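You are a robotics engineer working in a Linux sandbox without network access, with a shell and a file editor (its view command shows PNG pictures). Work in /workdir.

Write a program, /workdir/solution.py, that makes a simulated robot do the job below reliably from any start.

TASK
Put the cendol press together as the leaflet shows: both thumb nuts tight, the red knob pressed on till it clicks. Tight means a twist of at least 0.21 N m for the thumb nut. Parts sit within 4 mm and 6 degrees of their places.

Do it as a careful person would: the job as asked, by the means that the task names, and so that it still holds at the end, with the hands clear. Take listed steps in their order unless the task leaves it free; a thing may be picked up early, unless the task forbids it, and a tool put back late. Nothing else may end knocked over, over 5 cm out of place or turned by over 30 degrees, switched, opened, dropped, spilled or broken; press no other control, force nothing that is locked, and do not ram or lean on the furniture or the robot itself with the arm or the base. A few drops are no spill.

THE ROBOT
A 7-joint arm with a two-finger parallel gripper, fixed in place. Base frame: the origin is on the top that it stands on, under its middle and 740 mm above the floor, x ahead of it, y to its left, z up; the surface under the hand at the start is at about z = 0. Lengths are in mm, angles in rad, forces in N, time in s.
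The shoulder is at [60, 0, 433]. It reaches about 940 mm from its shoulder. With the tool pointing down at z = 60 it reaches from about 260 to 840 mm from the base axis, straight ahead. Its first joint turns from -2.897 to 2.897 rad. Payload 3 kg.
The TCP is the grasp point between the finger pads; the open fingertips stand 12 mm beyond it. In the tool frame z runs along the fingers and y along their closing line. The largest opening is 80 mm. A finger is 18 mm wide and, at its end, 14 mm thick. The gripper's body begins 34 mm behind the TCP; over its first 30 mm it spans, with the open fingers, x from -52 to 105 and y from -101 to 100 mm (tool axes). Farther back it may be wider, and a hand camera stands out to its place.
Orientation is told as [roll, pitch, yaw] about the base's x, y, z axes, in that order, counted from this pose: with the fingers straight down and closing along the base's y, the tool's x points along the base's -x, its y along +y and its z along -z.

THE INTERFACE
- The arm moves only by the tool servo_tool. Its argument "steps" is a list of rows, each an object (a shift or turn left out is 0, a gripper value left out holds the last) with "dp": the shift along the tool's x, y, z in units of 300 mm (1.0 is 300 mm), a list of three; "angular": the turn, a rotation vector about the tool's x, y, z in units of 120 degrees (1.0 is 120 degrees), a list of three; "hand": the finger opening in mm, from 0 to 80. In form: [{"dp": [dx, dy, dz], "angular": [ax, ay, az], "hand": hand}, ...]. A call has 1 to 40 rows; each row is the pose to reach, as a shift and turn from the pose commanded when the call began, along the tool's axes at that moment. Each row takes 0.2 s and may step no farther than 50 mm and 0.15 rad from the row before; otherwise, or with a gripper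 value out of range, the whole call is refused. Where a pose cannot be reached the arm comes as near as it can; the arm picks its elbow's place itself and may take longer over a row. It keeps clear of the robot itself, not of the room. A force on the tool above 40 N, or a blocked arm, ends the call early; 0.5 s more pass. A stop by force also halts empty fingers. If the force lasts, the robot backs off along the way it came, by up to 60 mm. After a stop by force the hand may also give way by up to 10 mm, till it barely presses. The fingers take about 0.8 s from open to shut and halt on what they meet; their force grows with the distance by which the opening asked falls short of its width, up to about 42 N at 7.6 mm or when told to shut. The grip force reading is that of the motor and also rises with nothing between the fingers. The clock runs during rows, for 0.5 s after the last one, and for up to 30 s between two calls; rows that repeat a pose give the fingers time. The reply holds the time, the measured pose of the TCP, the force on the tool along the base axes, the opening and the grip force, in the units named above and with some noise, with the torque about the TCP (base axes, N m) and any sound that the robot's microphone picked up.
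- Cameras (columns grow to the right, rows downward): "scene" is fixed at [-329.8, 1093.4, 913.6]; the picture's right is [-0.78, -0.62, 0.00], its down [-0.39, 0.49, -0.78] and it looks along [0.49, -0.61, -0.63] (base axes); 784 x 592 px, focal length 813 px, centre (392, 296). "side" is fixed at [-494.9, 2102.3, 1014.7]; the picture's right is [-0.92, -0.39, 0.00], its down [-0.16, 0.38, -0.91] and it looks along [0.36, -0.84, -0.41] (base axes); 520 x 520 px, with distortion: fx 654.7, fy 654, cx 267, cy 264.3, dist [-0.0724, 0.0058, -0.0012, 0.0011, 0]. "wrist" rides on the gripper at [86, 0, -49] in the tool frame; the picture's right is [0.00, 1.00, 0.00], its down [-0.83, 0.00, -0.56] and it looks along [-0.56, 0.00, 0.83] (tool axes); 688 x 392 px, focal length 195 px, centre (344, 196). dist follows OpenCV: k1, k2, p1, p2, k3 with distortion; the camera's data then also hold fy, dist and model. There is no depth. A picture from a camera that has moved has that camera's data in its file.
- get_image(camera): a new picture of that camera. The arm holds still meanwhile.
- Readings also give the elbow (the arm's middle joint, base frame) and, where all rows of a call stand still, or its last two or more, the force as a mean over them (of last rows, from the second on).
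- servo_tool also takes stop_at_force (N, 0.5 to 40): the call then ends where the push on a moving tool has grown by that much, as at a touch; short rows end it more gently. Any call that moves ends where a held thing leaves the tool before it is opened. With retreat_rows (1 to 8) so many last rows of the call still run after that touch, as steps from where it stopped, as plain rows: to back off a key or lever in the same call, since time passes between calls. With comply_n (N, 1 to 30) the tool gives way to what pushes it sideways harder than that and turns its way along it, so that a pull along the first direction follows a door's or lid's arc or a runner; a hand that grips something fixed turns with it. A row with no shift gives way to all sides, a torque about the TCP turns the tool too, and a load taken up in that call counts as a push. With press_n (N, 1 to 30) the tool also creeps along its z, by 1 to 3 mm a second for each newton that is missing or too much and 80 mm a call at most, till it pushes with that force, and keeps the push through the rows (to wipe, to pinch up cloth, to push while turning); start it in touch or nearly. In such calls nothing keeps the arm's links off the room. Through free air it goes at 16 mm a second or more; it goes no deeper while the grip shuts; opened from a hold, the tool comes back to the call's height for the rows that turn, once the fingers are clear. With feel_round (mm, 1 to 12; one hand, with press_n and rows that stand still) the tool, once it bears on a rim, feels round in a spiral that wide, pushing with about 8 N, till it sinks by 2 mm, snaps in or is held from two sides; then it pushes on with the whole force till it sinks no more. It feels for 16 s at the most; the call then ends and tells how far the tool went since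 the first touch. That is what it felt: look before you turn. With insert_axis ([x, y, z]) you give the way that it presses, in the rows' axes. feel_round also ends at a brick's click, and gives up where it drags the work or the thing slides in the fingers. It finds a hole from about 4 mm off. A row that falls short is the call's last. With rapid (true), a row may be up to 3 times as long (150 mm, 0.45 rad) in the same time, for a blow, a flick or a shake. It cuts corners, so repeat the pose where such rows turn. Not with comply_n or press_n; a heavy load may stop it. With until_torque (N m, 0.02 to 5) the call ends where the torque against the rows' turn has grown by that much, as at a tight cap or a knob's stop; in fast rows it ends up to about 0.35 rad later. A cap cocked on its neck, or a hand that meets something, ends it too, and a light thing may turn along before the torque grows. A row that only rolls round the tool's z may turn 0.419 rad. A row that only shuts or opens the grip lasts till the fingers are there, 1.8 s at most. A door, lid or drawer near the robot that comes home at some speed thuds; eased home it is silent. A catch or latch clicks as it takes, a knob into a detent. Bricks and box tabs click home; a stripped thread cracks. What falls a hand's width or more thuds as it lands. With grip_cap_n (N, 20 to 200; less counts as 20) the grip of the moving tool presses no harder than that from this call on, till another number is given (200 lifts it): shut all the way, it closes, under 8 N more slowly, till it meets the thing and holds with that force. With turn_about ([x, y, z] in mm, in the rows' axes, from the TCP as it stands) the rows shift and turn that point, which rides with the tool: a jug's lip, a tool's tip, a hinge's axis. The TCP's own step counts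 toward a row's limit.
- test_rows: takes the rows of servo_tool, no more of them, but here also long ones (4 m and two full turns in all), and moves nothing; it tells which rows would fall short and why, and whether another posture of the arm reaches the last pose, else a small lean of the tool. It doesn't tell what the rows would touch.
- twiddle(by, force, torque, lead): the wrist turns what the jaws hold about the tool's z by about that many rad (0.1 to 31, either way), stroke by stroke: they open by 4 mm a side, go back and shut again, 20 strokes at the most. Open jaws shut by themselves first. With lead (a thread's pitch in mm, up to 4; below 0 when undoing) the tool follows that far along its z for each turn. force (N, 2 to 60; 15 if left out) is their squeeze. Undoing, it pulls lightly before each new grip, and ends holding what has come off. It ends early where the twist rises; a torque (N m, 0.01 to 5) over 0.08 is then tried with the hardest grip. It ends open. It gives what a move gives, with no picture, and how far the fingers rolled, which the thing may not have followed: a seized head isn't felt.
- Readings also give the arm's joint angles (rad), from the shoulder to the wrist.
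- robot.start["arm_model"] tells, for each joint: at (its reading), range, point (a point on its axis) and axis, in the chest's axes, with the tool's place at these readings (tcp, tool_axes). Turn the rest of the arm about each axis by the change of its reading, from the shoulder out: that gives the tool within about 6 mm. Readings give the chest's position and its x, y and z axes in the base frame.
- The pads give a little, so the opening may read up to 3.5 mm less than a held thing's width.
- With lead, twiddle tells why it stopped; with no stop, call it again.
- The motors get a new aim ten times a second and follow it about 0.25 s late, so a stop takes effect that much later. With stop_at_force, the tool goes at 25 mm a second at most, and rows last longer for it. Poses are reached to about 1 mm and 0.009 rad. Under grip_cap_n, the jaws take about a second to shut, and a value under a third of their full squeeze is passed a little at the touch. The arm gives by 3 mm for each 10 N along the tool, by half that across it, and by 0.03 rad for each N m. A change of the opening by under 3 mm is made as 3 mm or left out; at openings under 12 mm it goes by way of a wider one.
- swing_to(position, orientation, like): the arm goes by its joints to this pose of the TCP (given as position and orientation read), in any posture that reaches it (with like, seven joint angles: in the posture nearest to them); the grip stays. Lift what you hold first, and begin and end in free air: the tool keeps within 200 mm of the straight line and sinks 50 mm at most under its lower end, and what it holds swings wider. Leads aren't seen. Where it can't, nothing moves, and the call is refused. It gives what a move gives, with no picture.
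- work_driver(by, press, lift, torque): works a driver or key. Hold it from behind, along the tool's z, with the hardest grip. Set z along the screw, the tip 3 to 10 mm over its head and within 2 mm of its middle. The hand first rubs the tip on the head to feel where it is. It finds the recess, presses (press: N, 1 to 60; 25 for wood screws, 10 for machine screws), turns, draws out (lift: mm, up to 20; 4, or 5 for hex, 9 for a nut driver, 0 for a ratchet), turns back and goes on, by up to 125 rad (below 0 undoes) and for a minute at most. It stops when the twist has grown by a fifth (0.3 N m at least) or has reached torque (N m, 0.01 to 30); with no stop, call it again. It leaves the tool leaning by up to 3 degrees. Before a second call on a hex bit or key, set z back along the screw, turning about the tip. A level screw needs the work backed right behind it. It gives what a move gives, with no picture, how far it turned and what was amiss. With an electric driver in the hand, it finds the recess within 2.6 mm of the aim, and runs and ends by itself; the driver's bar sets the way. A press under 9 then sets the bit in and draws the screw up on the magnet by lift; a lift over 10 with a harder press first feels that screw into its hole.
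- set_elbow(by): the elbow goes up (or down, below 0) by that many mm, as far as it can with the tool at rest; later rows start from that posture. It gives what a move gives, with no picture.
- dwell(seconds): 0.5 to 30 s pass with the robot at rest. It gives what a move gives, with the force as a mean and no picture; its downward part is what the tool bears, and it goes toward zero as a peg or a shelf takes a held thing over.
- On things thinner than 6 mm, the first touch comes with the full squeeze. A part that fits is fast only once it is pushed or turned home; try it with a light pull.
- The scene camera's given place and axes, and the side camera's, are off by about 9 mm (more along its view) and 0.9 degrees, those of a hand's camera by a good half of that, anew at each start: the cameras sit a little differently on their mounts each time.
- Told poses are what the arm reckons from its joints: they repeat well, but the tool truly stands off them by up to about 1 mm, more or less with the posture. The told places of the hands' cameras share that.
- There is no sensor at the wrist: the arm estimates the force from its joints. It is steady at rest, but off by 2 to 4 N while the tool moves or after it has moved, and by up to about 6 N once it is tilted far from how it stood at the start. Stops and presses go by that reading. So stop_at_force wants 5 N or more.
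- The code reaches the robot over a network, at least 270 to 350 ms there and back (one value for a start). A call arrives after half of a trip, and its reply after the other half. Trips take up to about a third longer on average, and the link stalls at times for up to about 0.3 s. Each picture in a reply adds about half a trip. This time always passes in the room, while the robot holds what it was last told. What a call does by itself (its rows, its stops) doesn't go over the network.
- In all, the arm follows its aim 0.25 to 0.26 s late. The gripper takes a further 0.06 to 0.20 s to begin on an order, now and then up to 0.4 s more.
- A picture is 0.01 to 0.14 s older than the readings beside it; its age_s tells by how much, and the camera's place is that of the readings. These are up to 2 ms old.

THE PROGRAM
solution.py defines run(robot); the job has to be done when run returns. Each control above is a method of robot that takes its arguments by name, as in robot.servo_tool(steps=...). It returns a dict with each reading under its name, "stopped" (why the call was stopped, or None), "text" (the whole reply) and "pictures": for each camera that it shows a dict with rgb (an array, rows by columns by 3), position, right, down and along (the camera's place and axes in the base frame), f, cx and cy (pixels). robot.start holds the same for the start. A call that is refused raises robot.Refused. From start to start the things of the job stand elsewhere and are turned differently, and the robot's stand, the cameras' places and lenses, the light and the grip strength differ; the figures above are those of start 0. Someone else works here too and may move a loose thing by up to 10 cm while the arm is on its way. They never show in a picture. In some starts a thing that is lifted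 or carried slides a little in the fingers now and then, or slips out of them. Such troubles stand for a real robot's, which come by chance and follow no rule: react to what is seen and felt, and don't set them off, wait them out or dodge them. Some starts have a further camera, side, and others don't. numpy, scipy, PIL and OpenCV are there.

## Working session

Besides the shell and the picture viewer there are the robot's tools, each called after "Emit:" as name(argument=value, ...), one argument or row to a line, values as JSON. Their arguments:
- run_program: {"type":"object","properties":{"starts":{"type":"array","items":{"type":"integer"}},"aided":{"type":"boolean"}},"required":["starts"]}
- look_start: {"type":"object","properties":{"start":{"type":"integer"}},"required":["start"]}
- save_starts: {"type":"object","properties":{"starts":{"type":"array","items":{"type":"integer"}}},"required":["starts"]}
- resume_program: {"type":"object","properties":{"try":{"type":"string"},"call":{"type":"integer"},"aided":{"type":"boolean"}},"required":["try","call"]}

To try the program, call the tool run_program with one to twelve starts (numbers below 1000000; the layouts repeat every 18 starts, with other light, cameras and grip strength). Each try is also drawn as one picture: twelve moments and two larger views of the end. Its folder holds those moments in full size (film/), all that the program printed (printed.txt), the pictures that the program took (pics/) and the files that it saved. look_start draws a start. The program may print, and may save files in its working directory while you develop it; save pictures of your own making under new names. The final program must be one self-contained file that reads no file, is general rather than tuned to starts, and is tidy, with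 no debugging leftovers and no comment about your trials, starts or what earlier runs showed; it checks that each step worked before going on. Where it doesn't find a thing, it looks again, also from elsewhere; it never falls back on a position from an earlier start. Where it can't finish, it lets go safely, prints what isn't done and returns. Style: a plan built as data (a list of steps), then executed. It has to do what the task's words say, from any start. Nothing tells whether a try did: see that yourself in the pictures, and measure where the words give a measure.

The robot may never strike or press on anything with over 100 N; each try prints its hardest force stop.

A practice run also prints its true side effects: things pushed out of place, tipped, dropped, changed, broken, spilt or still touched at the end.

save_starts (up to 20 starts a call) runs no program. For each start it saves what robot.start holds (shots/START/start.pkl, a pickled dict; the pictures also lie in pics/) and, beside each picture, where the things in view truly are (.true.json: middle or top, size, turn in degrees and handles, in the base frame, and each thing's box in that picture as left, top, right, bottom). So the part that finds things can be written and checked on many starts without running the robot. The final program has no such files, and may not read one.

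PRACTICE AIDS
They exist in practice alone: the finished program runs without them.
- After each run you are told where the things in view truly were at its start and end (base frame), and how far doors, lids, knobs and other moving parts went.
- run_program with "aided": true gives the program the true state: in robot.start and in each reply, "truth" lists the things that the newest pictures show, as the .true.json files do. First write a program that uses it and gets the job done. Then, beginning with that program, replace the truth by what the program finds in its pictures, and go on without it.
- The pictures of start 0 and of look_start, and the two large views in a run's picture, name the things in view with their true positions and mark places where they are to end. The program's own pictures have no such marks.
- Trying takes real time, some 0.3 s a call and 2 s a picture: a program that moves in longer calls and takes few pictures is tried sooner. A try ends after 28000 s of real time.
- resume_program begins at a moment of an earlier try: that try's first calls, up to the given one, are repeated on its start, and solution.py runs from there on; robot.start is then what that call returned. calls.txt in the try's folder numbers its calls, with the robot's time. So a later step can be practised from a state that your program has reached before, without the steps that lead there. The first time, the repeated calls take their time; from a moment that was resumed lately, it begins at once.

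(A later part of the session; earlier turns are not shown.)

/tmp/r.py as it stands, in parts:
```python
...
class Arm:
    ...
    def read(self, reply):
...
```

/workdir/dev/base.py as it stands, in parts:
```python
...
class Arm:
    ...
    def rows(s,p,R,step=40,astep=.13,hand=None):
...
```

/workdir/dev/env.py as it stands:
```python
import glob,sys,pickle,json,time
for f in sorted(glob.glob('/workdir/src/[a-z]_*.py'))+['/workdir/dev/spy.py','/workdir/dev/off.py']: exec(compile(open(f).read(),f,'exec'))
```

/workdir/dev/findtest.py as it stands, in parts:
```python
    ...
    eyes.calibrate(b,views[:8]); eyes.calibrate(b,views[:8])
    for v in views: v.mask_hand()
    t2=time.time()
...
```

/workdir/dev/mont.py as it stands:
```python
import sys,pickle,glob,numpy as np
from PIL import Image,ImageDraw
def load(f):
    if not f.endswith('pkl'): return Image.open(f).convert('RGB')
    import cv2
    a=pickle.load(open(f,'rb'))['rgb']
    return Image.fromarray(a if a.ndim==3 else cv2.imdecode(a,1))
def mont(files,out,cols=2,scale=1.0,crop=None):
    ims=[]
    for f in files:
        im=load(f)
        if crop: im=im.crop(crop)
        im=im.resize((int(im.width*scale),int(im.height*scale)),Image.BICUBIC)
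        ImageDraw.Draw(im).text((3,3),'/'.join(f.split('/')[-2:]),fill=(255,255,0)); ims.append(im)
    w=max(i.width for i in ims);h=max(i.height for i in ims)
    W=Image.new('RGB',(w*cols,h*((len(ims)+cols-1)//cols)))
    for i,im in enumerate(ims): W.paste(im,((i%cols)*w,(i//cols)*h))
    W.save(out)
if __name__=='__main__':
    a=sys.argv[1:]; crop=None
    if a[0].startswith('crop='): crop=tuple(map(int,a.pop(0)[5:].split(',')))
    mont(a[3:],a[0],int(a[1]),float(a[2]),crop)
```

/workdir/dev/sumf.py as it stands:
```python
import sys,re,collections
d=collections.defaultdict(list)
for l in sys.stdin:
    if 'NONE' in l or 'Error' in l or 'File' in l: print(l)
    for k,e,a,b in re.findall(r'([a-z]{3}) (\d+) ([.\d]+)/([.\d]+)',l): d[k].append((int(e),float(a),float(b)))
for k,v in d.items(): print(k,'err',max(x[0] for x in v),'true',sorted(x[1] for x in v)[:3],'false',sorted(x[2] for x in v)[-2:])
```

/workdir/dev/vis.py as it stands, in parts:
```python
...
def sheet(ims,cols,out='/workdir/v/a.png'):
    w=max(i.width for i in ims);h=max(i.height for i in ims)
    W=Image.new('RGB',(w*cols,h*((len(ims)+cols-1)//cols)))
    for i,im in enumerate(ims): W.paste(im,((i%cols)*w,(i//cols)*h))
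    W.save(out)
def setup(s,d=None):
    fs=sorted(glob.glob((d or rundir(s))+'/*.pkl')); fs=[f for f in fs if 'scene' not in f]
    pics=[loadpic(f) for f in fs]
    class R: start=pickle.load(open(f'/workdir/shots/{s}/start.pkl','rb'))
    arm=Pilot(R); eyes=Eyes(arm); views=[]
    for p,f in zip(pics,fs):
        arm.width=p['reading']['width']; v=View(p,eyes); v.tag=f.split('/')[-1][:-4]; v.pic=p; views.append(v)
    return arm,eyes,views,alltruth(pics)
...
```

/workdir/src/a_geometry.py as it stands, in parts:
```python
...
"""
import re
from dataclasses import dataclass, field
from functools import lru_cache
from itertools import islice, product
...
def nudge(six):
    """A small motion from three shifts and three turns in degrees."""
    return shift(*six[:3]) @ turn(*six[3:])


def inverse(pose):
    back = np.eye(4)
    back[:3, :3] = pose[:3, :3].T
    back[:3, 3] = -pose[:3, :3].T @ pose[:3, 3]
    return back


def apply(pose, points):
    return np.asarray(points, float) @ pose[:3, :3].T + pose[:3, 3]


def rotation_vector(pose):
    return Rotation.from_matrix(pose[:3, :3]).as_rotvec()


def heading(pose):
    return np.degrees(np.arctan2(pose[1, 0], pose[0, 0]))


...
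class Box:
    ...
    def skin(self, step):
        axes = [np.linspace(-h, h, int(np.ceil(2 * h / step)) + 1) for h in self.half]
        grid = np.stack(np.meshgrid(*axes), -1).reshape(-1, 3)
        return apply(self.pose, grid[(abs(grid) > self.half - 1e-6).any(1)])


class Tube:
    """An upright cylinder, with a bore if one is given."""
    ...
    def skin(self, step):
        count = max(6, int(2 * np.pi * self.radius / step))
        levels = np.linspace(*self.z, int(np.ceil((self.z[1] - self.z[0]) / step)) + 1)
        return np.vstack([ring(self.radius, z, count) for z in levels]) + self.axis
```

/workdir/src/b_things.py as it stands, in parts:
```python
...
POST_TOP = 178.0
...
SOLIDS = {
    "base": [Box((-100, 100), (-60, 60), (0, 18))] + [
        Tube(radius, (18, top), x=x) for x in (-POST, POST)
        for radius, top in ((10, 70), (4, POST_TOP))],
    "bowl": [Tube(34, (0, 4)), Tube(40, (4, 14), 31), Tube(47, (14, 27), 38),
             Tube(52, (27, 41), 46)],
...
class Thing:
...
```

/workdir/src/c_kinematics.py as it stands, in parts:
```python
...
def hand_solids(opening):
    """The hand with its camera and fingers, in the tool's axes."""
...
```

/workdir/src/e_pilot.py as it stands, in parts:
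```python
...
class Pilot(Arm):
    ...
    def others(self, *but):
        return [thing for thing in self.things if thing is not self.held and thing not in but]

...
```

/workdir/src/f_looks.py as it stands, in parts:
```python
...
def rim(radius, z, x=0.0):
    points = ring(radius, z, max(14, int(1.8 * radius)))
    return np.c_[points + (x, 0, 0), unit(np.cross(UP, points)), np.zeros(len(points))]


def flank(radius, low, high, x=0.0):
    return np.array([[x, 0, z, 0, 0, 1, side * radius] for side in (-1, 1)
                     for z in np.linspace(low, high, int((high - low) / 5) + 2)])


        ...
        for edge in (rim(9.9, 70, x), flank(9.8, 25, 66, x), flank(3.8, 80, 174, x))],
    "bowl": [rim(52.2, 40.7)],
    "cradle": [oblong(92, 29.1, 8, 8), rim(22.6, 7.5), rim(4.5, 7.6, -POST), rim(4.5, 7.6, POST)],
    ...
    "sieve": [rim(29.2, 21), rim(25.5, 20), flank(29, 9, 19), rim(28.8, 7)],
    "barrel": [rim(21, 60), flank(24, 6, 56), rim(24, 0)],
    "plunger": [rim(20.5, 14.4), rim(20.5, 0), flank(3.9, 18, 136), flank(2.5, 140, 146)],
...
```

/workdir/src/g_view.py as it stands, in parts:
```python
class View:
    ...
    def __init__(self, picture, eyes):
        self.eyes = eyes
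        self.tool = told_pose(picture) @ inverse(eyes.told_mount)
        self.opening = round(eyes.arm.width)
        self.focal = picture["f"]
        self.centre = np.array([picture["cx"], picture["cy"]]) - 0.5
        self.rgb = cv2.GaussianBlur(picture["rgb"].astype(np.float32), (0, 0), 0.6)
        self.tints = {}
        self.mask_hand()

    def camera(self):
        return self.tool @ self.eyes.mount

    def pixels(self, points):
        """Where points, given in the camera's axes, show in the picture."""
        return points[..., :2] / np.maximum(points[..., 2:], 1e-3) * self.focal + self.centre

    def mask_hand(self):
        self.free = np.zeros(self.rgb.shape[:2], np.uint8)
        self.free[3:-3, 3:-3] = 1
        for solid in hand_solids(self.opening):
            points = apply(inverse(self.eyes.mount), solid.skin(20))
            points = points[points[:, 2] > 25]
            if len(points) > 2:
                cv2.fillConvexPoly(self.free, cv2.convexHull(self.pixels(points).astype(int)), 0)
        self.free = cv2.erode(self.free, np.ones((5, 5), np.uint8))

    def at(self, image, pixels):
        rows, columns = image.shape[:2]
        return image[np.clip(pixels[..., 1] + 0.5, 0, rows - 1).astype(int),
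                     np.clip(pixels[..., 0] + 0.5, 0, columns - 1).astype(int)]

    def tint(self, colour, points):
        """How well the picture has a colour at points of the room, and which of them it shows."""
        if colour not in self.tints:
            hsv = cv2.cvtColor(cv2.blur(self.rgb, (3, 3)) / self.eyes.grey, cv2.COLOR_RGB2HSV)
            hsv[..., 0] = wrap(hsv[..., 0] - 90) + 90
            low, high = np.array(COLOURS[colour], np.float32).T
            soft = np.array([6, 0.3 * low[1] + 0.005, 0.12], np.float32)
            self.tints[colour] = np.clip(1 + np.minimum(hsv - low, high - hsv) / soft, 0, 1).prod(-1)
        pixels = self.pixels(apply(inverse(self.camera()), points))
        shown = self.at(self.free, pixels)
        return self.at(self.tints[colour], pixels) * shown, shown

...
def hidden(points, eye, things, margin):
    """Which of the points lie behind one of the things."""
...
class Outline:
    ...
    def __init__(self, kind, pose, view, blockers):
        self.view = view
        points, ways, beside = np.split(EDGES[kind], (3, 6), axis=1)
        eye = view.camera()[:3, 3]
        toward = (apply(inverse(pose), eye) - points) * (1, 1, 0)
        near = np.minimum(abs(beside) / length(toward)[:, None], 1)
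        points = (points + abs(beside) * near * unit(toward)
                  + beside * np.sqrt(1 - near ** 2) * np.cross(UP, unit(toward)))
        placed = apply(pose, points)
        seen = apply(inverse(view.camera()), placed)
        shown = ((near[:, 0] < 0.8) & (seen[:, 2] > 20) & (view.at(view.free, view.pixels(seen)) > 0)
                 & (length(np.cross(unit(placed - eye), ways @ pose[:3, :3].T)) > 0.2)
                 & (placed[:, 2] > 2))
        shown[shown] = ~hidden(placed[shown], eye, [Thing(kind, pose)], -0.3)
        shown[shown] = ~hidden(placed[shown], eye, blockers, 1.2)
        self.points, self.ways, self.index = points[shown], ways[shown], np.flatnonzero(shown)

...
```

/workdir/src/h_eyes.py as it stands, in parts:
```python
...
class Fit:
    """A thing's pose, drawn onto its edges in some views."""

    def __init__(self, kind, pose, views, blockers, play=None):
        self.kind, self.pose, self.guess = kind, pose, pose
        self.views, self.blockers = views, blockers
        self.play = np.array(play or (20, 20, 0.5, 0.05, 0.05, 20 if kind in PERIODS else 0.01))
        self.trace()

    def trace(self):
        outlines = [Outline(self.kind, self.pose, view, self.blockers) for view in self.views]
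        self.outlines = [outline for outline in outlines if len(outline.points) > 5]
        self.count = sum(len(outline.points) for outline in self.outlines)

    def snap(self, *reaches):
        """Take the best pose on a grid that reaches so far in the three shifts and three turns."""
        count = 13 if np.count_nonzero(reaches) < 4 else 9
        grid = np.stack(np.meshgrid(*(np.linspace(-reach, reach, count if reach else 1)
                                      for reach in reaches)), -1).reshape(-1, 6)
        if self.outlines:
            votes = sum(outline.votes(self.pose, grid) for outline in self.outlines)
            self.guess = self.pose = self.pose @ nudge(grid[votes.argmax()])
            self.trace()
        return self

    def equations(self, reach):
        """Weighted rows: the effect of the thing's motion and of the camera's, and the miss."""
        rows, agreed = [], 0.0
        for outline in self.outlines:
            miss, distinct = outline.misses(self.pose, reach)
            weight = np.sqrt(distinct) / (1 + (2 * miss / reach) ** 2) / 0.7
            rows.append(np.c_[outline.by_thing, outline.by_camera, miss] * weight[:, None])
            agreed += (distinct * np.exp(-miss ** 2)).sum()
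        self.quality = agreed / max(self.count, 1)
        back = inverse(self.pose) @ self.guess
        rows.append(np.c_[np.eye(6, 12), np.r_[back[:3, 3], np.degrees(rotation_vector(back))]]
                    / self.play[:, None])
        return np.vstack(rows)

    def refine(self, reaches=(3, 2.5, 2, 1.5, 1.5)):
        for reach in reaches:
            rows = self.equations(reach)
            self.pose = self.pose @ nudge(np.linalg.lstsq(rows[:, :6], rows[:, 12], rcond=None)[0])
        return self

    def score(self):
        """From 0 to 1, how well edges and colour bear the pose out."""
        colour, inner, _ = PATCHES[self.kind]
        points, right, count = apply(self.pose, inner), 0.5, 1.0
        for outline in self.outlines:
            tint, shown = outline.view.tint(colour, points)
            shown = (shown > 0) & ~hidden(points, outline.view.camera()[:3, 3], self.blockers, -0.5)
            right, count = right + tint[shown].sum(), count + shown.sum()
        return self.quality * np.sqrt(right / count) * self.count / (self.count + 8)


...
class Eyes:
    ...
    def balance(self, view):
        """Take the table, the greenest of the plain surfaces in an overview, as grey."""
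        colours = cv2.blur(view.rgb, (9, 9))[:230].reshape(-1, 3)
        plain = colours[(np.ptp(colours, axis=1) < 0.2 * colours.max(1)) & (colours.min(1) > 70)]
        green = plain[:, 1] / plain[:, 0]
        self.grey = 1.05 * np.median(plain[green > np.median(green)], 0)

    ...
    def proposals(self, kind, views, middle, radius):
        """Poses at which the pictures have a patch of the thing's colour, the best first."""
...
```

```bash
cd /workdir && tail -42 runs/018*/solution.py; grep -n "servo" runs/018*/log.txt | sed 's/q\[[^]]*\] //' | cut -c1-190 | tail -26; python3 - <<'E'
import pickle,glob
p=pickle.load(open(sorted(glob.glob('/workdir/runs/019*/*.pkl'))[-1],'rb'))
for t in p['truth']:
    if t['name'] in('thumb nut','palm knob'): print(t)
E
cat runs/019*/printed.txt | tail -12 | cut -c1-600
```

```text
        SPY.note('foot z',(arm.pose@inverse(G))[2,3])
        pic(kind+'_down'); SPY.note(tr(kind))
        if not release: return th,G,S
        if (arm.pose@inverse(G))[2,3]>z+low+4: print('STUCK'); return
        arm.set_fingers(min(80,w+12)); arm.move(shift(z=40)@arm.aim,10); pic(kind+'_done'); print(tr(kind),tr('base'))
        arm.move(shift(z=top)@S,15)
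        th.pose=seat; th.seat=seat
        return True

def pull(robot,arm,things):
    y=[t for t in things if t.kind=='yoke'][0]; tray=[t for t in things if t.kind=='ribbed tray'][0]
    P=tray.pose@shift(0,-95-14-8,38.5)@tool(90,60)
    print('hook clearance',clearance(apply(P,hand_skin(60)),things))
    arm.set_fingers(60)
    A=tray.pose@shift(0,40,60)@inverse(tray.pose)@P
    q,s=easiest_posture([shift(z=80)@A,A,P]); travel(arm,q,things)
    arm.move(A); pic('yoke_pre'); arm.move(shift(z=14)@P,8,stop_at_force=10); pic('yoke_above'); arm.move(P,3,stop_at_force=8); pic('yoke_hook')
    arm.move(tray.pose@shift(0,92,0)@inverse(tray.pose)@P,4,stop_at_force=12); pic('yoke_pulled'); print(tr('yoke'),tr('ribbed tray'))
    arm.move(shift(z=100)@arm.aim,15); pic('yoke_left')
    y.pose=[t for t in true_things(SPY.truth) if t.kind=='yoke'][0].pose
def refresh(things):
    pic('scene','scene'); new=true_things(SPY.truth); kinds={t.kind for t in new}
    things[:]=[t for t in things if t.kind not in kinds]+new
    for t in things:
        if t.pose[2,3]>60 or t.kind=='bowl' and t.pose[2,3]>15: t.seat=t.pose
START=16
def run(robot):
    robot,arm,things=setup(robot); refresh(things)
    def st(tag): pic(tag); t=tr('nut')[0]; print(tag,t['centre'],t['yaw'],t['foot_top_z'],tr('base')[0]['centre'],tr('base')[0]['yaw'],'yaw',round(np.degrees(arm.reply['orientation'][2])),arm.reply['moment'],arm.force,arm.width,(arm.reply['stopped'] or '')[:150])
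    x,y=arm.pose[:2,3]; z=arm.pose[2,3]-1; mid=-11
    def at(a): return shift(x,y,z)@tool(mid+a)
    tight=0
    for i in range(30):
        arm.set_fingers(40); arm.move(at(55),turning=0.14); arm.set_fingers(0); m0=arm.reply['moment'][2]
        z-=0.38
        ok=arm.move(at(-55),turning=0.1,until_torque=0.4); st(f'{i} {m0}')
        if not ok:
            tight+=1; z+=0.38
            if tight==2: break
    arm.set_fingers(40); arm.move(at(55),turning=0.14); arm.move(at(40),turning=0.05); arm.set_fingers(0); st('slow')
    for a in range(38,10,-2):
        arm.move(at(a)); st(str(a))
122:102 t852.9 servo1  p[228.7,288.3,179.9] o[0.002,0.003,-1.15] F[-0.5,-1.5,0.1] M[0.18,0.07,0.18] w40.3/0.1  {'mean force': [-0.58,-1.53,0.32]}
123:103 t856.5 servo14  p[228.2,288.5,179.8] o[0.004,0.001,0.772] F[-1.0,-1.5,0.4] M[0.15,-0.03,0.17] w40.3/0.1  
124:104 t857.8 servo1  p[228.6,288.3,179.8] o[0.003,0.002,0.766] F[-0.8,-3.2,0.0] M[0.08,-0.23,0.1] w28.5/25.0  {'mean force': [-0.73,-2.52,0.73]}
125:105 t859.6 servo20 {'until_torque': 0.4} p[228.7,288.4,179.6] o[0.002,-0.002,0.532] F[-1.3,-1.4,2.9] M[0.12,-0.11,0.15] w28.2/24.9 stopped in row 3: the torque grew by the amount asked; 
128:107 t861.6 servo1  p[228.7,288.4,179.5] o[0.002,-0.002,0.539] F[-0.7,-1.0,0.7] M[0.1,0.01,0.21] w40.3/0.2  {'mean force': [-0.67,-1.04,0.94]}
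129:108 t862.9 servo2  p[228.5,288.3,180.1] o[0.002,0.0,0.775] F[0.4,-0.6,0.5] M[-0.03,0.16,0.07] w40.3/0.0  
130:109 t864.3 servo1  p[228.9,288.5,180.5] o[0.0,-0.002,0.771] F[0.0,-1.9,2.6] M[-0.07,0.13,0.07] w29.4/24.2  {'mean force': [0.19,-1.16,1.46]}
131:110 t866.2 servo20 {'until_torque': 0.4} p[228.6,288.3,180.7] o[0.0,-0.005,0.527] F[0.8,-0.3,0.4] M[-0.1,-0.04,0.22] w28.2/24.9 stopped in row 4: the torque grew by the amount asked; the
134:112 t868.0 servo1  p[228.6,288.3,180.6] o[0.0,-0.005,0.532] F[0.5,-0.6,0.3] M[0.03,0.14,0.16] w40.3/0.0  {'mean force': [0.53,-0.57,0.46]}
135:113 t869.2 servo2  p[228.5,288.1,180.5] o[-0.002,-0.004,0.778] F[-0.2,-0.4,2.3] M[0.05,0.1,0.09] w40.3/0.1  
136:114 t871.3 servo6  p[228.4,288.1,180.5] o[0.0,0.002,0.513] F[1.9,-1.3,0.4] M[0.14,0.22,0.13] w40.3/0.0  
137:115 t872.7 servo1  p[228.5,288.1,180.5] o[-0.002,0.002,0.515] F[1.9,-2.0,1.3] M[0.02,0.17,0.2] w28.2/24.8  {'mean force': [1.8,-1.76,0.95]}
140:117 t874.3 servo1  p[228.5,288.1,180.6] o[-0.002,0.002,0.492] F[2.5,-1.8,-0.4] M[0.19,0.3,0.49] w28.2/25.0  
143:119 t875.9 servo1  p[228.5,288.1,180.6] o[-0.002,0.002,0.459] F[2.2,-1.4,-0.5] M[0.06,0.38,0.54] w28.2/24.9  
146:121 t877.5 servo1  p[228.4,288.1,180.6] o[0.0,0.001,0.422] F[1.4,-1.3,-0.9] M[0.09,0.25,0.54] w28.5/24.8  
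149:123 t879.1 servo1  p[228.3,288.1,180.6] o[0.0,0.002,0.382] F[1.3,-0.4,-1.1] M[0.11,0.17,0.57] w28.8/25.0  
152:125 t880.7 servo1  p[228.2,288.1,180.6] o[0.0,0.002,0.351] F[1.5,0.6,-0.1] M[0.01,0.23,0.47] w28.8/24.7  
155:127 t882.2 servo1  p[228.2,288.1,180.6] o[0.0,0.002,0.311] F[0.6,-0.6,-0.9] M[0.07,0.19,0.38] w29.1/24.7  
158:129 t883.8 servo1  p[228.1,288.1,180.6] o[0.0,0.003,0.276] F[0.4,-1.1,-1.7] M[0.26,0.15,0.4] w29.1/25.0  
161:131 t885.4 servo1  p[228.1,288.1,180.6] o[0.0,0.004,0.244] F[1.3,-0.8,-1.7] M[0.17,0.22,0.51] w29.4/25.0  
164:133 t887.0 servo1  p[228.0,288.1,180.7] o[0.0,0.004,0.209] F[2.3,-0.2,-1.9] M[0.01,0.25,0.58] w29.4/24.8  
167:135 t888.6 servo1  p[227.9,288.2,180.7] o[0.0,0.004,0.175] F[1.4,0.0,-0.3] M[0.06,0.17,0.49] w29.4/25.5  
170:137 t890.1 servo1  p[227.9,288.2,180.7] o[0.002,0.004,0.138] F[1.6,0.7,-0.1] M[-0.11,0.2,0.43] w29.4/24.8  
173:139 t891.7 servo1  p[227.9,288.2,180.7] o[0.002,0.005,0.101] F[1.5,-0.7,0.9] M[0.09,0.22,0.37] w29.4/25.0  
176:141 t893.3 servo1  p[227.9,288.3,180.7] o[-0.003,-0.002,0.065] F[0.0,-0.5,0.2] M[0.14,0.17,0.21] w29.4/25.5  
179:143 t895.0 servo1  p[228.2,288.4,180.7] o[-0.004,0.0,0.026] F[-2.2,-1.3,8.0] M[-0.19,-0.03,0.23] w29.4/25.0  
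{'name': 'thumb nut', 'centre': [229.0, 289.0, 180.0], 'size': [30.0, 29.0, 16.0], 'yaw': 10.0, 'tilt': 0, 'foot_top_z': [172.0, 188.0]}
{'name': 'thumb nut', 'centre': [360.0, -18.0, 12.0], 'size': [30.0, 29.0, 16.0], 'yaw': -90.0, 'tilt': 0, 'foot_top_z': [4.0, 20.0]}
{'name': 'palm knob', 'centre': [303.0, 274.0, 238.0], 'size': [40.0, 40.0, 31.0], 'yaw': -112.0, 'tilt': 0, 'foot_top_z': [223.0, 254.0]}
9 [304.0, 276.0, 239.0] 0 [223.0, 255.0] 223.8 [-1.5 -1.8 13.1] 39.1  
10 [304.0, 276.0, 239.0] 0 [223.0, 255.0] 223.7 [-2.  -1.8 15.4] 39.1  
11 [304.0, 276.0, 238.0] 1 [222.0, 254.0] 222.7 [-1.9 -2.3 15.6] 39.1 snap 
12 [304.0, 276.0, 238.0] 1 [222.0, 254.0] 222.7 [-1.9 -2.1 17.5] 39.1  
13 [304.0, 276.0, 238.0] 1 [222.0, 254.0] 222.6 [-2.  -2.3 20.3] 39.1  
14 [305.0, 277.0, 238.0] 1 [222.0, 254.0] 222.7 [-2.8 -3.2 23.2] 39.1  
15 [305.0, 277.0, 238.0] 1 [222.0, 254.0] 222.6 [-3.8 -4.3 26.4] 39.1  
16 [305.0, 277.0, 238.0] 1 [222.0, 254.0] 222.5 [-3.3 -3.7 28.7] 39.1  
17 [305.0, 277.0, 238.0] 1 [222.0, 254.0] 221.9 [-3.7 -3.8 30. ] 39.1  
18 [305.0, 277.0, 238.0] 1 [222.0, 254.0] 221.3 [-3.2 -3.4 30.4] 39.1  
open [303.0, 274.0, 238.0] 0 [223.0, 254.0] 221.6 [ 0.65 -1.85 -1.49] 56.1  
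off [303.0, 274.0, 238.0] 0 [223.0, 254.0] 249.1 [ 0.3 -1.  -1.3] 56.1  
```

```bash
cd /workdir && ls runs/01[1236]*/*_{over,hover}.pkl runs/019*/*_{over,hover}.pkl; python3 dev/mont.py crop=194,92,494,392 v/a.png 4 1.6 $(ls runs/01[1236]*/*_over.pkl runs/019*/*_over.pkl | head -12)
```

```text
runs/011_start16/019_bowl_over.pkl
runs/011_start16/021_bowl_hover.pkl
runs/011_start16/051_cradle_over.pkl
runs/011_start16/058_cradle_hover.pkl
runs/011_start16/087_spacer_over.pkl
runs/011_start16/089_spacer_hover.pkl
runs/011_start16/117_spacer_over.pkl
runs/011_start16/120_spacer_hover.pkl
runs/011_start16/149_sieve_over.pkl
runs/011_start16/151_sieve_hover.pkl
runs/011_start16/180_barrel_over.pkl
runs/011_start16/182_barrel_hover.pkl
runs/011_start16/215_plunger_over.pkl
runs/011_start16/217_plunger_hover.pkl
runs/011_start16/244_lid_over.pkl
runs/011_start16/247_lid_hover.pkl
runs/012_start16/019_bowl_over.pkl
runs/012_start16/022_bowl_hover.pkl
runs/012_start16/052_cradle_over.pkl
runs/012_start16/054_cradle_hover.pkl
runs/012_start16/085_spacer_over.pkl
runs/012_start16/092_spacer_hover.pkl
runs/012_start16/120_spacer_over.pkl
runs/012_start16/128_spacer_hover.pkl
runs/012_start16/156_sieve_over.pkl
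runs/012_start16/164_sieve_hover.pkl
runs/012_start16/193_barrel_over.pkl
runs/012_start16/195_barrel_hover.pkl
runs/012_start16/222_plunger_over.pkl
runs/012_start16/230_plunger_hover.pkl
runs/013_start16/026_lid_over.pkl
runs/013_start16/028_lid_hover.pkl
runs/016_start16/041_yoke_over.pkl
runs/016_start16/049_yoke_hover.pkl
runs/016_start16/094_nut_over.pkl
runs/016_start16/096_nut_hover.pkl
runs/019_start16/022_knob_over.pkl
runs/019_start16/024_knob_hover.pkl
```

View /workdir/v/a.png

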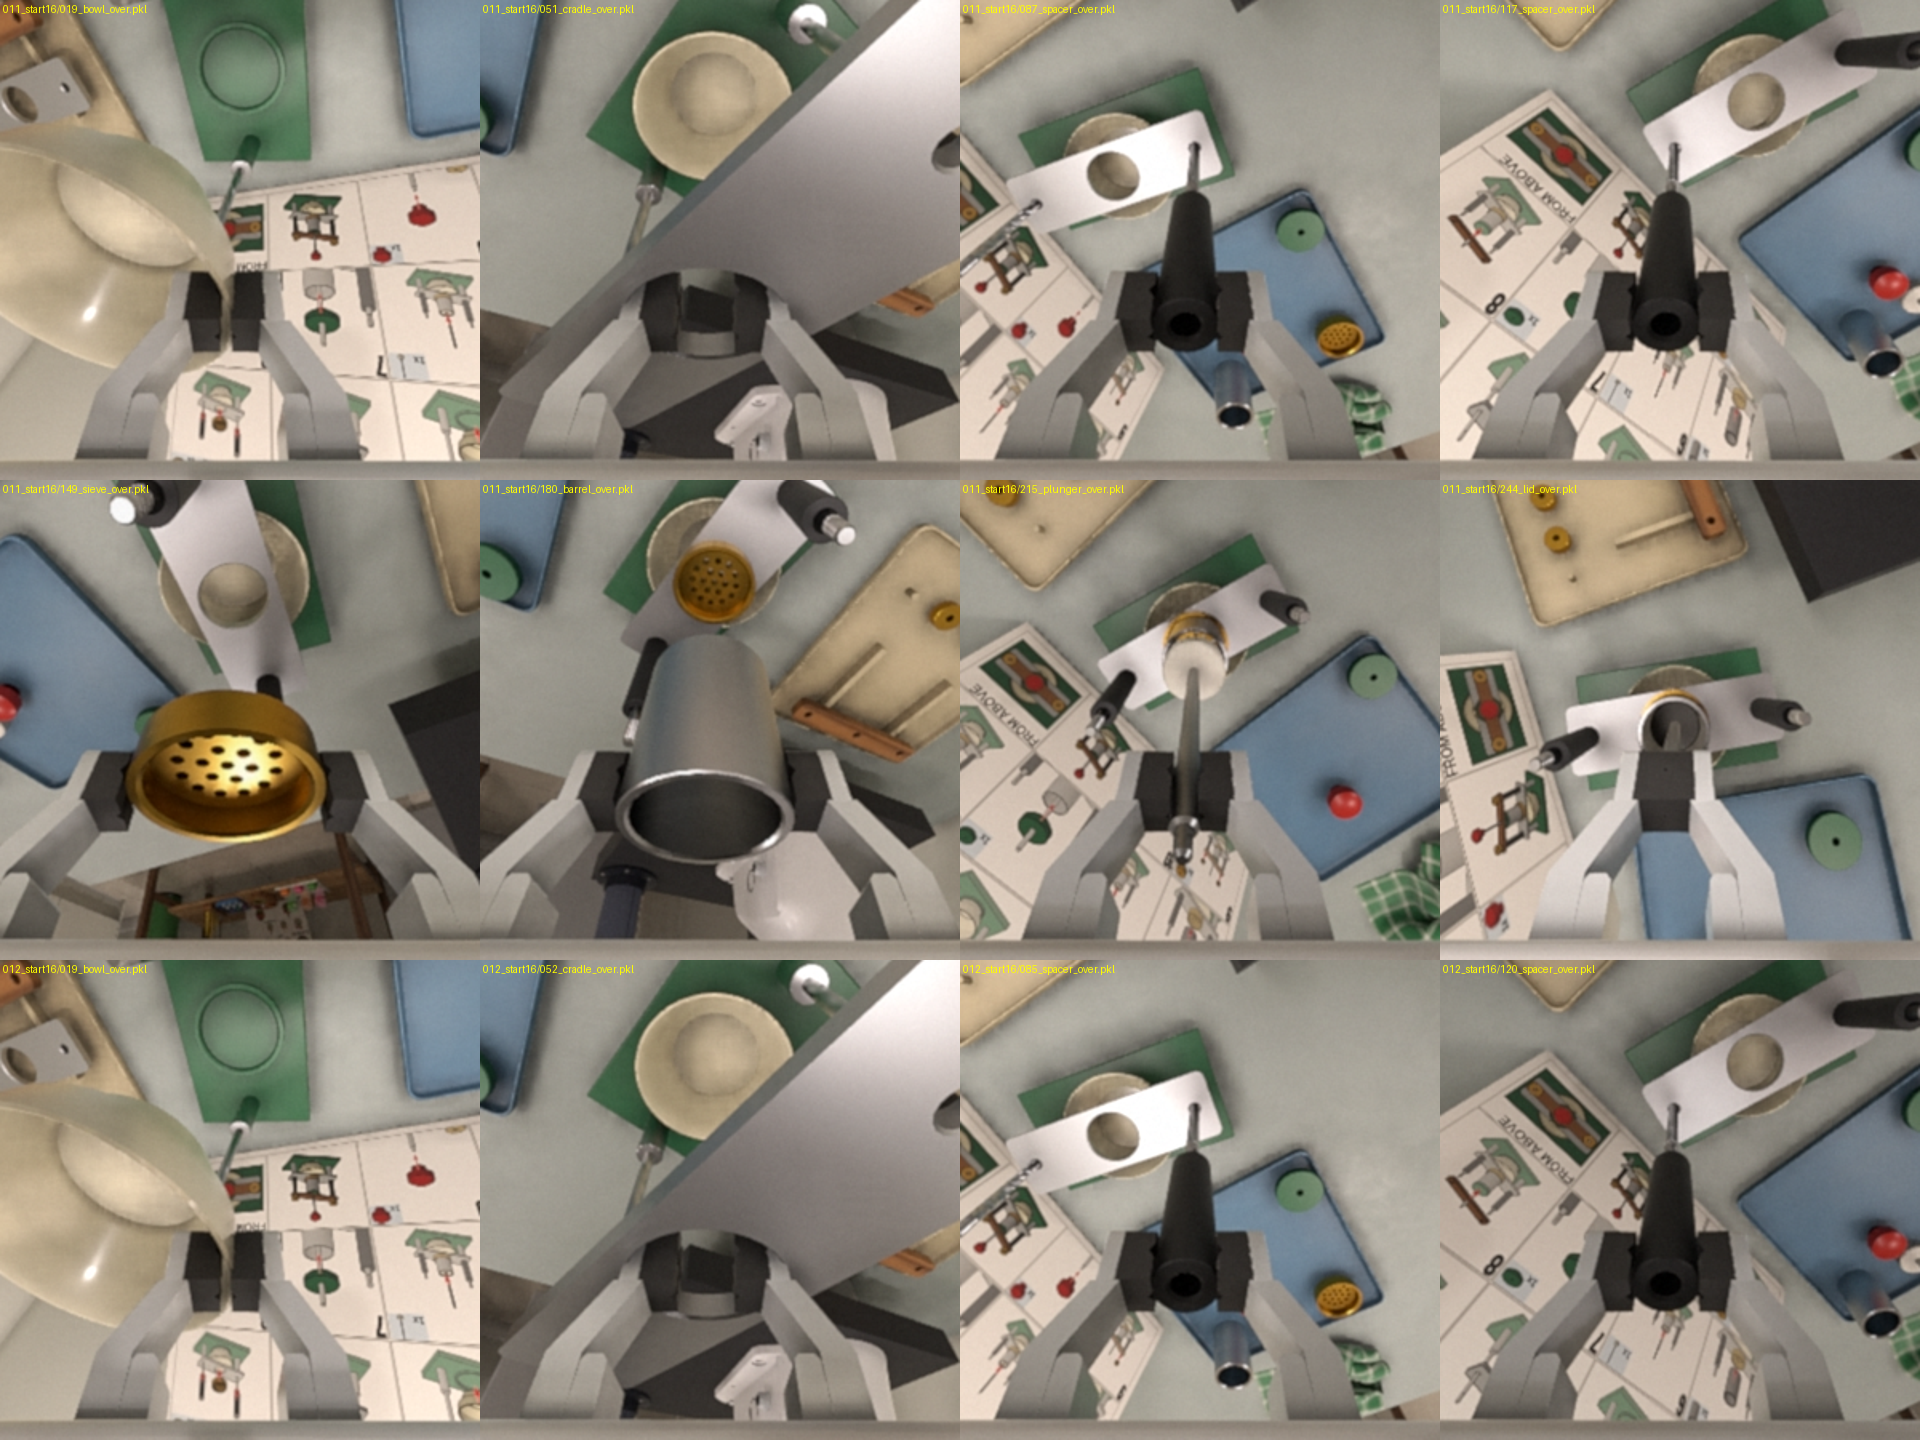

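```bash
cd /workdir && python3 - <<'E'
import re
def sub(f,a,b,n=1):
    s=open(f).read(); assert s.count(a)>=1,(f,a); open(f,'w').write(s.replace(a,b) if n==0 else s.replace(a,b,n))
sub('src/a_geometry.py','import re\n','import re\nfrom copy import copy\n')
sub('src/a_geometry.py','''def heading(pose):''','''def motion(pose):
    """The reverse of nudge."""
    return np.r_[pose[:3, 3], np.degrees(rotation_vector(pose))]


def heading(pose):''')
sub('src/b_things.py','''    "bowl": [Tube(34''','''    "post": [Tube(4, (70, POST_TOP))],
    "bowl": [Tube(34''')
sub('src/f_looks.py','''def flank(radius, low, high, x=0.0):
    return np.array([[x, 0, z, 0, 0, 1, side * radius] for side in (-1, 1)
                     for z in np.linspace(low, high, int((high - low) / 5) + 2)])''','''def flank(radius, low, high, x=0.0):
    return np.array([[x, 0, z, 0, 0, 1, side * radius] for side in (-1, 1)
                     for z in np.linspace(low, high, int((high - low) / 5) + 3)])''')
sub('src/f_looks.py','''    "bowl": [rim(52.2''','''    "post": [flank(3.9, 120, 162), flank(3.9, 166, 176), rim(3.9, POST_TOP)],
    "bowl": [rim(52.2''')
sub('src/f_looks.py','''"barrel": [rim(21, 60), ''','''"barrel": [rim(21, 60), rim(24, 60), ''')
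sub('src/g_view.py','''        self.tints = {}
        self.mask_hand()
''','''        self.load = [Thing(arm.held.kind, self.tool @ arm.hold)] if arm.held else []
        self.tints = {}
        self.mask()
''')
sub('src/g_view.py','''        self.eyes = eyes
''','''        self.eyes, arm = eyes, eyes.arm
''')
sub('src/g_view.py','round(eyes.arm.width)','round(arm.width)')
s=open('src/g_view.py').read()
a=s.index('    def mask_hand'); b=s.index('    def at(')
s=s[:a]+'''    def mask(self):
        """Mark where the picture is free of the hand, and also of the robot's stand."""
        def without(mask, solids, pose):
            for solid in solids:
                points = apply(inverse(self.camera()) @ pose, solid.skin(20))
                points = points[points[:, 2] > 25]
                if len(points) > 2:
                    cv2.fillConvexPoly(mask, cv2.convexHull(self.pixels(points).astype(int)), 0)
            return cv2.erode(mask, np.ones((5, 5), np.uint8))
        frame = np.pad(np.ones(np.subtract(self.rgb.shape[:2], 6), np.uint8), 3)
        self.free = without(frame, hand_solids(self.opening), self.tool)
        self.table = without(self.free.copy(), SOLIDS["stand"], np.eye(4))

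    def riding(self):
        """The view as if taken from where the hand is now, which is true of what the hand holds."""
        view = copy(self)
        view.tool, view.load = self.eyes.arm.pose, []
        return view

'''+s[b:]
s=s.replace('''        shown = self.at(self.free, pixels)
        return self.at(self.tints''','''        shown = self.at(self.table if colour in ("black", "dark") else self.free, pixels)
        return self.at(self.tints''')
s=s.replace('hidden(placed[shown], eye, blockers, 1.2)','hidden(placed[shown], eye, blockers + view.load, 1.2)')
open('src/g_view.py','w').write(s)
sub('src/h_eyes.py','''    """A thing's pose, drawn onto its edges in some views."""

    def __init__(self, kind, pose, views, blockers, play=None):
        self.kind, self.pose, self.guess = kind, pose, pose
        self.views, self.blockers = views, blockers
''','''    """A thing's pose, drawn onto its edges in some views.

    `play` tells how far it may be expected to stray from the first guess, in the three shifts and
    the three turns of the axes `pivot`.
    """

    def __init__(self, kind, pose, views, blockers, play=None, pivot=np.eye(4)):
        self.kind, self.pose, self.guess = kind, pose, pose
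        self.views, self.blockers = views, blockers
        self.from_pivot = np.array([motion(pivot @ nudge(six) @ inverse(pivot)) * 100
                                    for six in np.eye(6) / 100]).T
''')
sub('src/h_eyes.py','''for reach in reaches)), -1).reshape(-1, 6)
''','''for reach in reaches)), -1).reshape(-1, 6) @ self.from_pivot.T
''')
sub('src/h_eyes.py','''        back = inverse(self.pose) @ self.guess
        rows.append(np.c_[np.eye(6, 12), np.r_[back[:3, 3], np.degrees(rotation_vector(back))]]
                    / self.play[:, None])
''','''        back = np.c_[np.eye(6, 12), motion(inverse(self.pose) @ self.guess)]
        rows.append(np.linalg.solve(self.from_pivot, back) / self.play[:, None])
''')
sub('src/h_eyes.py','''            tint, shown = outline.view.tint(colour, points)
            shown = (shown > 0) & ~hidden(points, outline.view.camera()[:3, 3], self.blockers, -0.5)
''','''            view = outline.view
            tint, shown = view.tint(colour, points)
            shown = (shown > 0) & ~hidden(points, view.camera()[:3, 3], self.blockers + view.load, -0.5)
''')
sub('dev/findtest.py','mask_hand','mask'); sub('dev/dims.py','mask_hand','mask')
E
time dev/two.sh dev/findtest.py {0..17} > /tmp/ft; python3 dev/sumf.py < /tmp/ft; head -3 /tmp/ft
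```

```text
bas err 11 true [0.52, 0.55, 0.59] false [0.2, 0.21]
blu err 16 true [0.48, 0.52, 0.54] false [0.2, 0.22]
rib err 15 true [0.4, 0.47, 0.55] false [0.26, 0.33]
lea err 12 true [0.43, 0.45, 0.46] false [0.4, 0.41]
bow err 2 true [0.86, 0.87, 0.88] false [0.07, 0.07]
sie err 2 true [0.63, 0.66, 0.67] false [0.18, 0.19]
kno err 1 true [0.78, 0.79, 0.79] false [0.06, 0.06]
lid err 2 true [0.6, 0.71, 0.72] false [0.39, 0.41]
plu err 2 true [0.62, 0.68, 0.7] false [0.28, 0.29]
bar err 2 true [0.56, 0.58, 0.6] false [0.29, 0.32]
yok err 1 true [0.67, 0.72, 0.73] false [0.45, 0.46]
cra err 2 true [0.87, 0.89, 0.89] false [0.21, 0.24]
spa err 98 true [0.22, 0.71, 0.75] false [0.22, 0.22]
nut err 2 true [0.71, 0.74, 0.74] false [0.07, 0.07]
0 bas 5 .89/.16|blu 7 .69/.16|rib 8 .72/.22|lea 5 .60/.40|bow 1 .90/.05|sie 1 .81/.15|kno 1 .88/.06|lid 1 .83/.41|plu 0 .80/.09|bar 0 .76/.28|yok 1 .83/.44|cra 1 .89/.16|spa 1 .87/.16|spa 1 .79/.16|nut 1 .86/.00|nut 1 .74/.00 3 2 4s cal0.4
1 bas 6 .63/.15|blu 5 .64/.15|rib 8 .64/.20|lea 9 .46/.27|bow 1 .91/.07|sie 1 .79/.18|kno 0 .84/.04|lid 1 .79/.36|plu 0 .77/.12|bar 0 .69/.25|yok 1 .78/.36|cra 1 .90/.16|spa 1 .89/.12|spa 1 .83/.12|nut 1 .84/.07|nut 1 .71/.07 3 1 4s cal0.4
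2 bas 11 .85/.14|blu 16 .57/.13|rib 7 .74/.33|lea 12 .56/.24|bow 1 .90/.03|sie 1 .73/.12|kno 1 .84/.04|lid 1 .81/.34|plu 1 .79/.11|bar 1 .73/.22|yok 1 .80/.40|cra 1 .91/.24|spa 1 .89/.13|spa 1 .84/.13|nut 1 .80/.01|nut 0 .80/.01 3 1 4s cal1.2
real	1m17.231s
user	2m31.445s
sys	0m1.218s
```

```bash
cd /workdir && grep "spa 98" /tmp/ft; s=$(grep "spa 98" /tmp/ft | cut -d' ' -f1); cat > /tmp/t.py <<E
exec(open('/workdir/dev/vis.py').read())
cal=pickle.load(open('/workdir/dev/cal.pkl','rb'))
s=$s
arm,eyes,views,th=setup(s); eyes.balance(views[0]); eyes.mount=cal[s]
ims=[]
for v in views[11:]:
    v.mask(); v.tint('black',np.zeros((1,3)))
    ims+=[Image.fromarray(v.rgb.astype('u1')),Image.fromarray((np.dstack([v.tints['black'],v.table*.4,v.table*.4])*255).astype('u1'))]
    for t in th:
        if t.kind=='spacer': print(t.pose[:3,3],v.tint('black',apply(t.pose,PATCHES['spacer'][1]))[0].mean())
sheet(ims,2)
E
python3 /tmp/t.py
```

```text
12 bas 3 .76/.21|blu 3 .63/.14|rib 7 .74/.19|lea 2 .61/.21|bow 1 .91/.07|sie 1 .80/.14|kno 1 .84/.05|lid 1 .81/.35|plu 1 .74/.29|bar 1 .71/.25|yok 1 .79/.40|cra 1 .89/.16|spa 2 .80/.22|spa 98 .22/.22|nut 1 .84/.01|nut 2 .84/.01 3 1 4s cal0.3
[328. 147.   4.] 0.92452633
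[357. -14.   4.] 1.0
[328. 147.   4.] 1.0
[357. -14.   4.] 1.0
[328. 147.   4.] 0.98216474
[357. -14.   4.] 1.0
```

View /workdir/v/a.png

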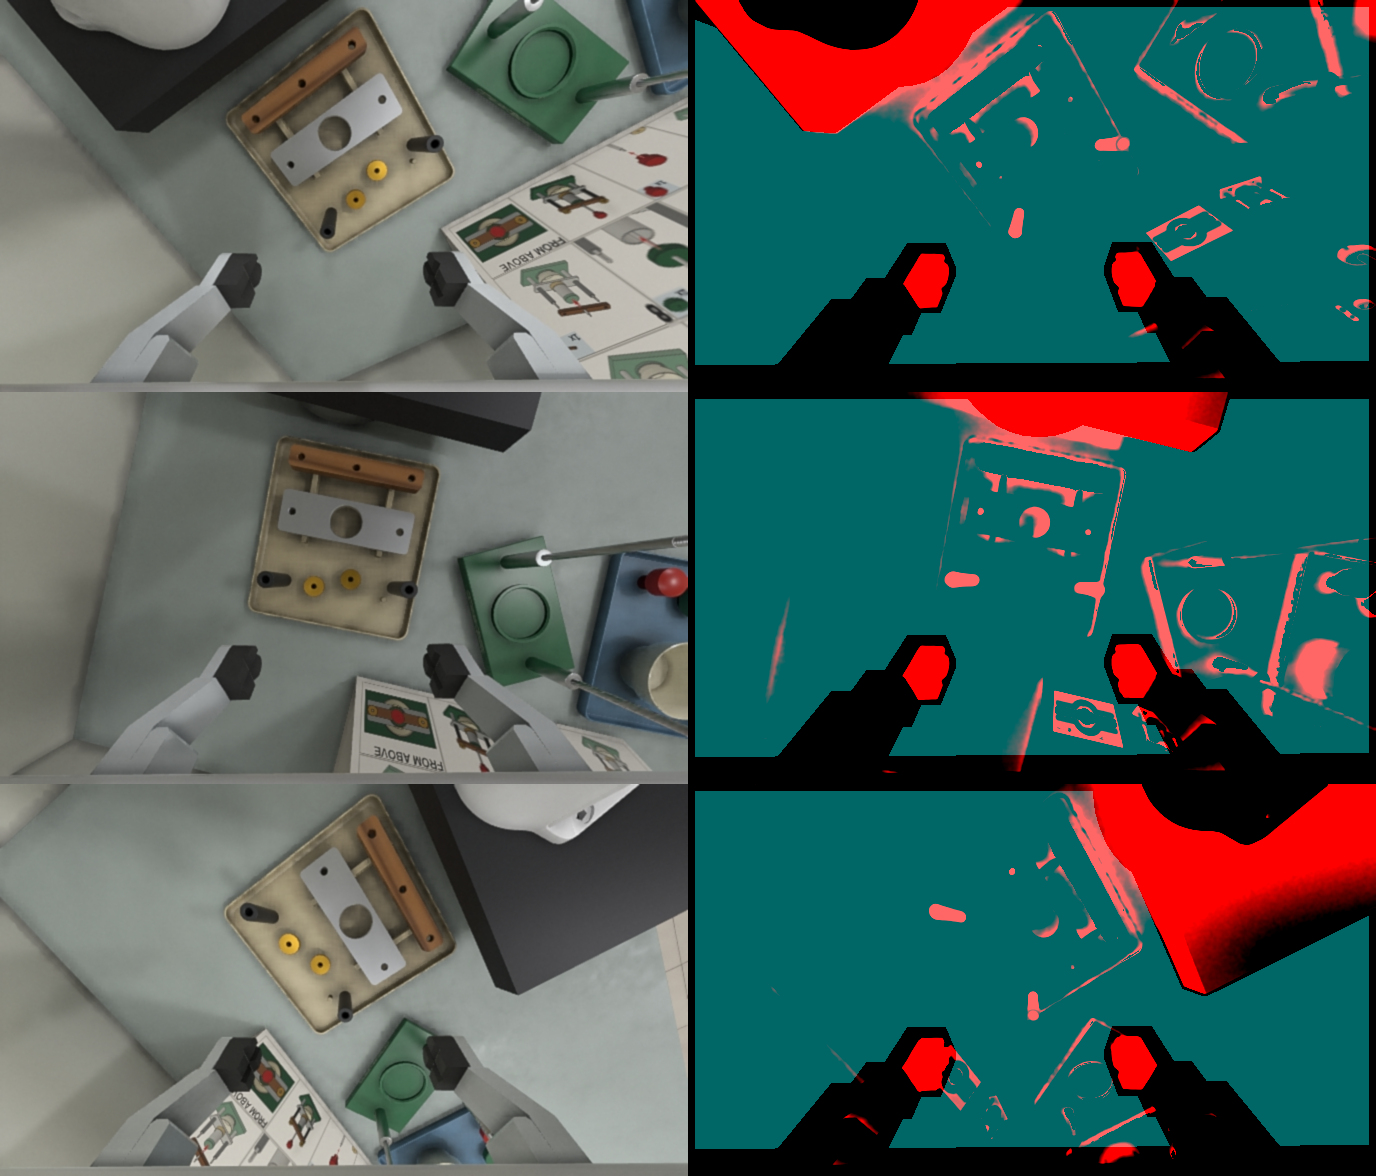

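```bash
cd /workdir && cat >> /tmp/t.py <<E
mid=one(th,'ribbed tray').pose[:3,3]
print([ (t.kind,t.pose[:3,3]) for t in th if t.kind in('nut','ribbed tray')], heading(one(th,'ribbed tray').pose))
arm.things+=[t for t in th if t.kind not in('spacer','nut')]
for p in islice(eyes.proposals('spacer',views[11:],mid,280),12):
    p[2,3]=4
    f=Fit('spacer',p,views[11:],arm.others()).snap(8,8,0,0,0,0).refine()
    print(p[:2,3],f.pose[:2,3],f.score(),f.quality,f.count)
E
python3 /tmp/t.py | tail -13
```

```text
[('nut', array([331.,  82.,   4.])), ('nut', array([354.,  33.,   4.])), ('ribbed tray', array([278.,  57.,   0.]))] -87.0
[358. -15.] [357.66 -13.67] 0.8697130829429242 0.9112850362535044 189
[330. 149.] [328.84 147.95] 0.7956341639845261 0.8448469594201546 189
[154.  29.] [162.21  35.49] 0.04965042619137259 0.05774442470305265 176
[154.   1.] [160.14  -7.48] 0.040332731819549994 0.04636952023725942 180
[262.  69.] [269.66  67.84] 0.21829013619495213 0.30161343672554813 119
[150.  45.] [148.93  47.53] 0.04443293519919732 0.05333833571155483 144
[150.  61.] [148.86  58.16] 0.05260570418674628 0.0663106933449622 144
[154. -15.] [148.91 -18.7 ] 0.05931177646786188 0.0668249234033938 131
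[150.  97.] [148.79  97.15] 0.052000765648070504 0.06901212435297137 142
[150. -35.] [143.69 -40.19] 0.03253746661524208 0.038638746282428464 89
[214.  97.] [219.82 104.58] 0.08657484775526526 0.19969137297930278 173
[498. 161.] [491.03 161.58] 0.11351470127331041 0.20652250130732194 107
```

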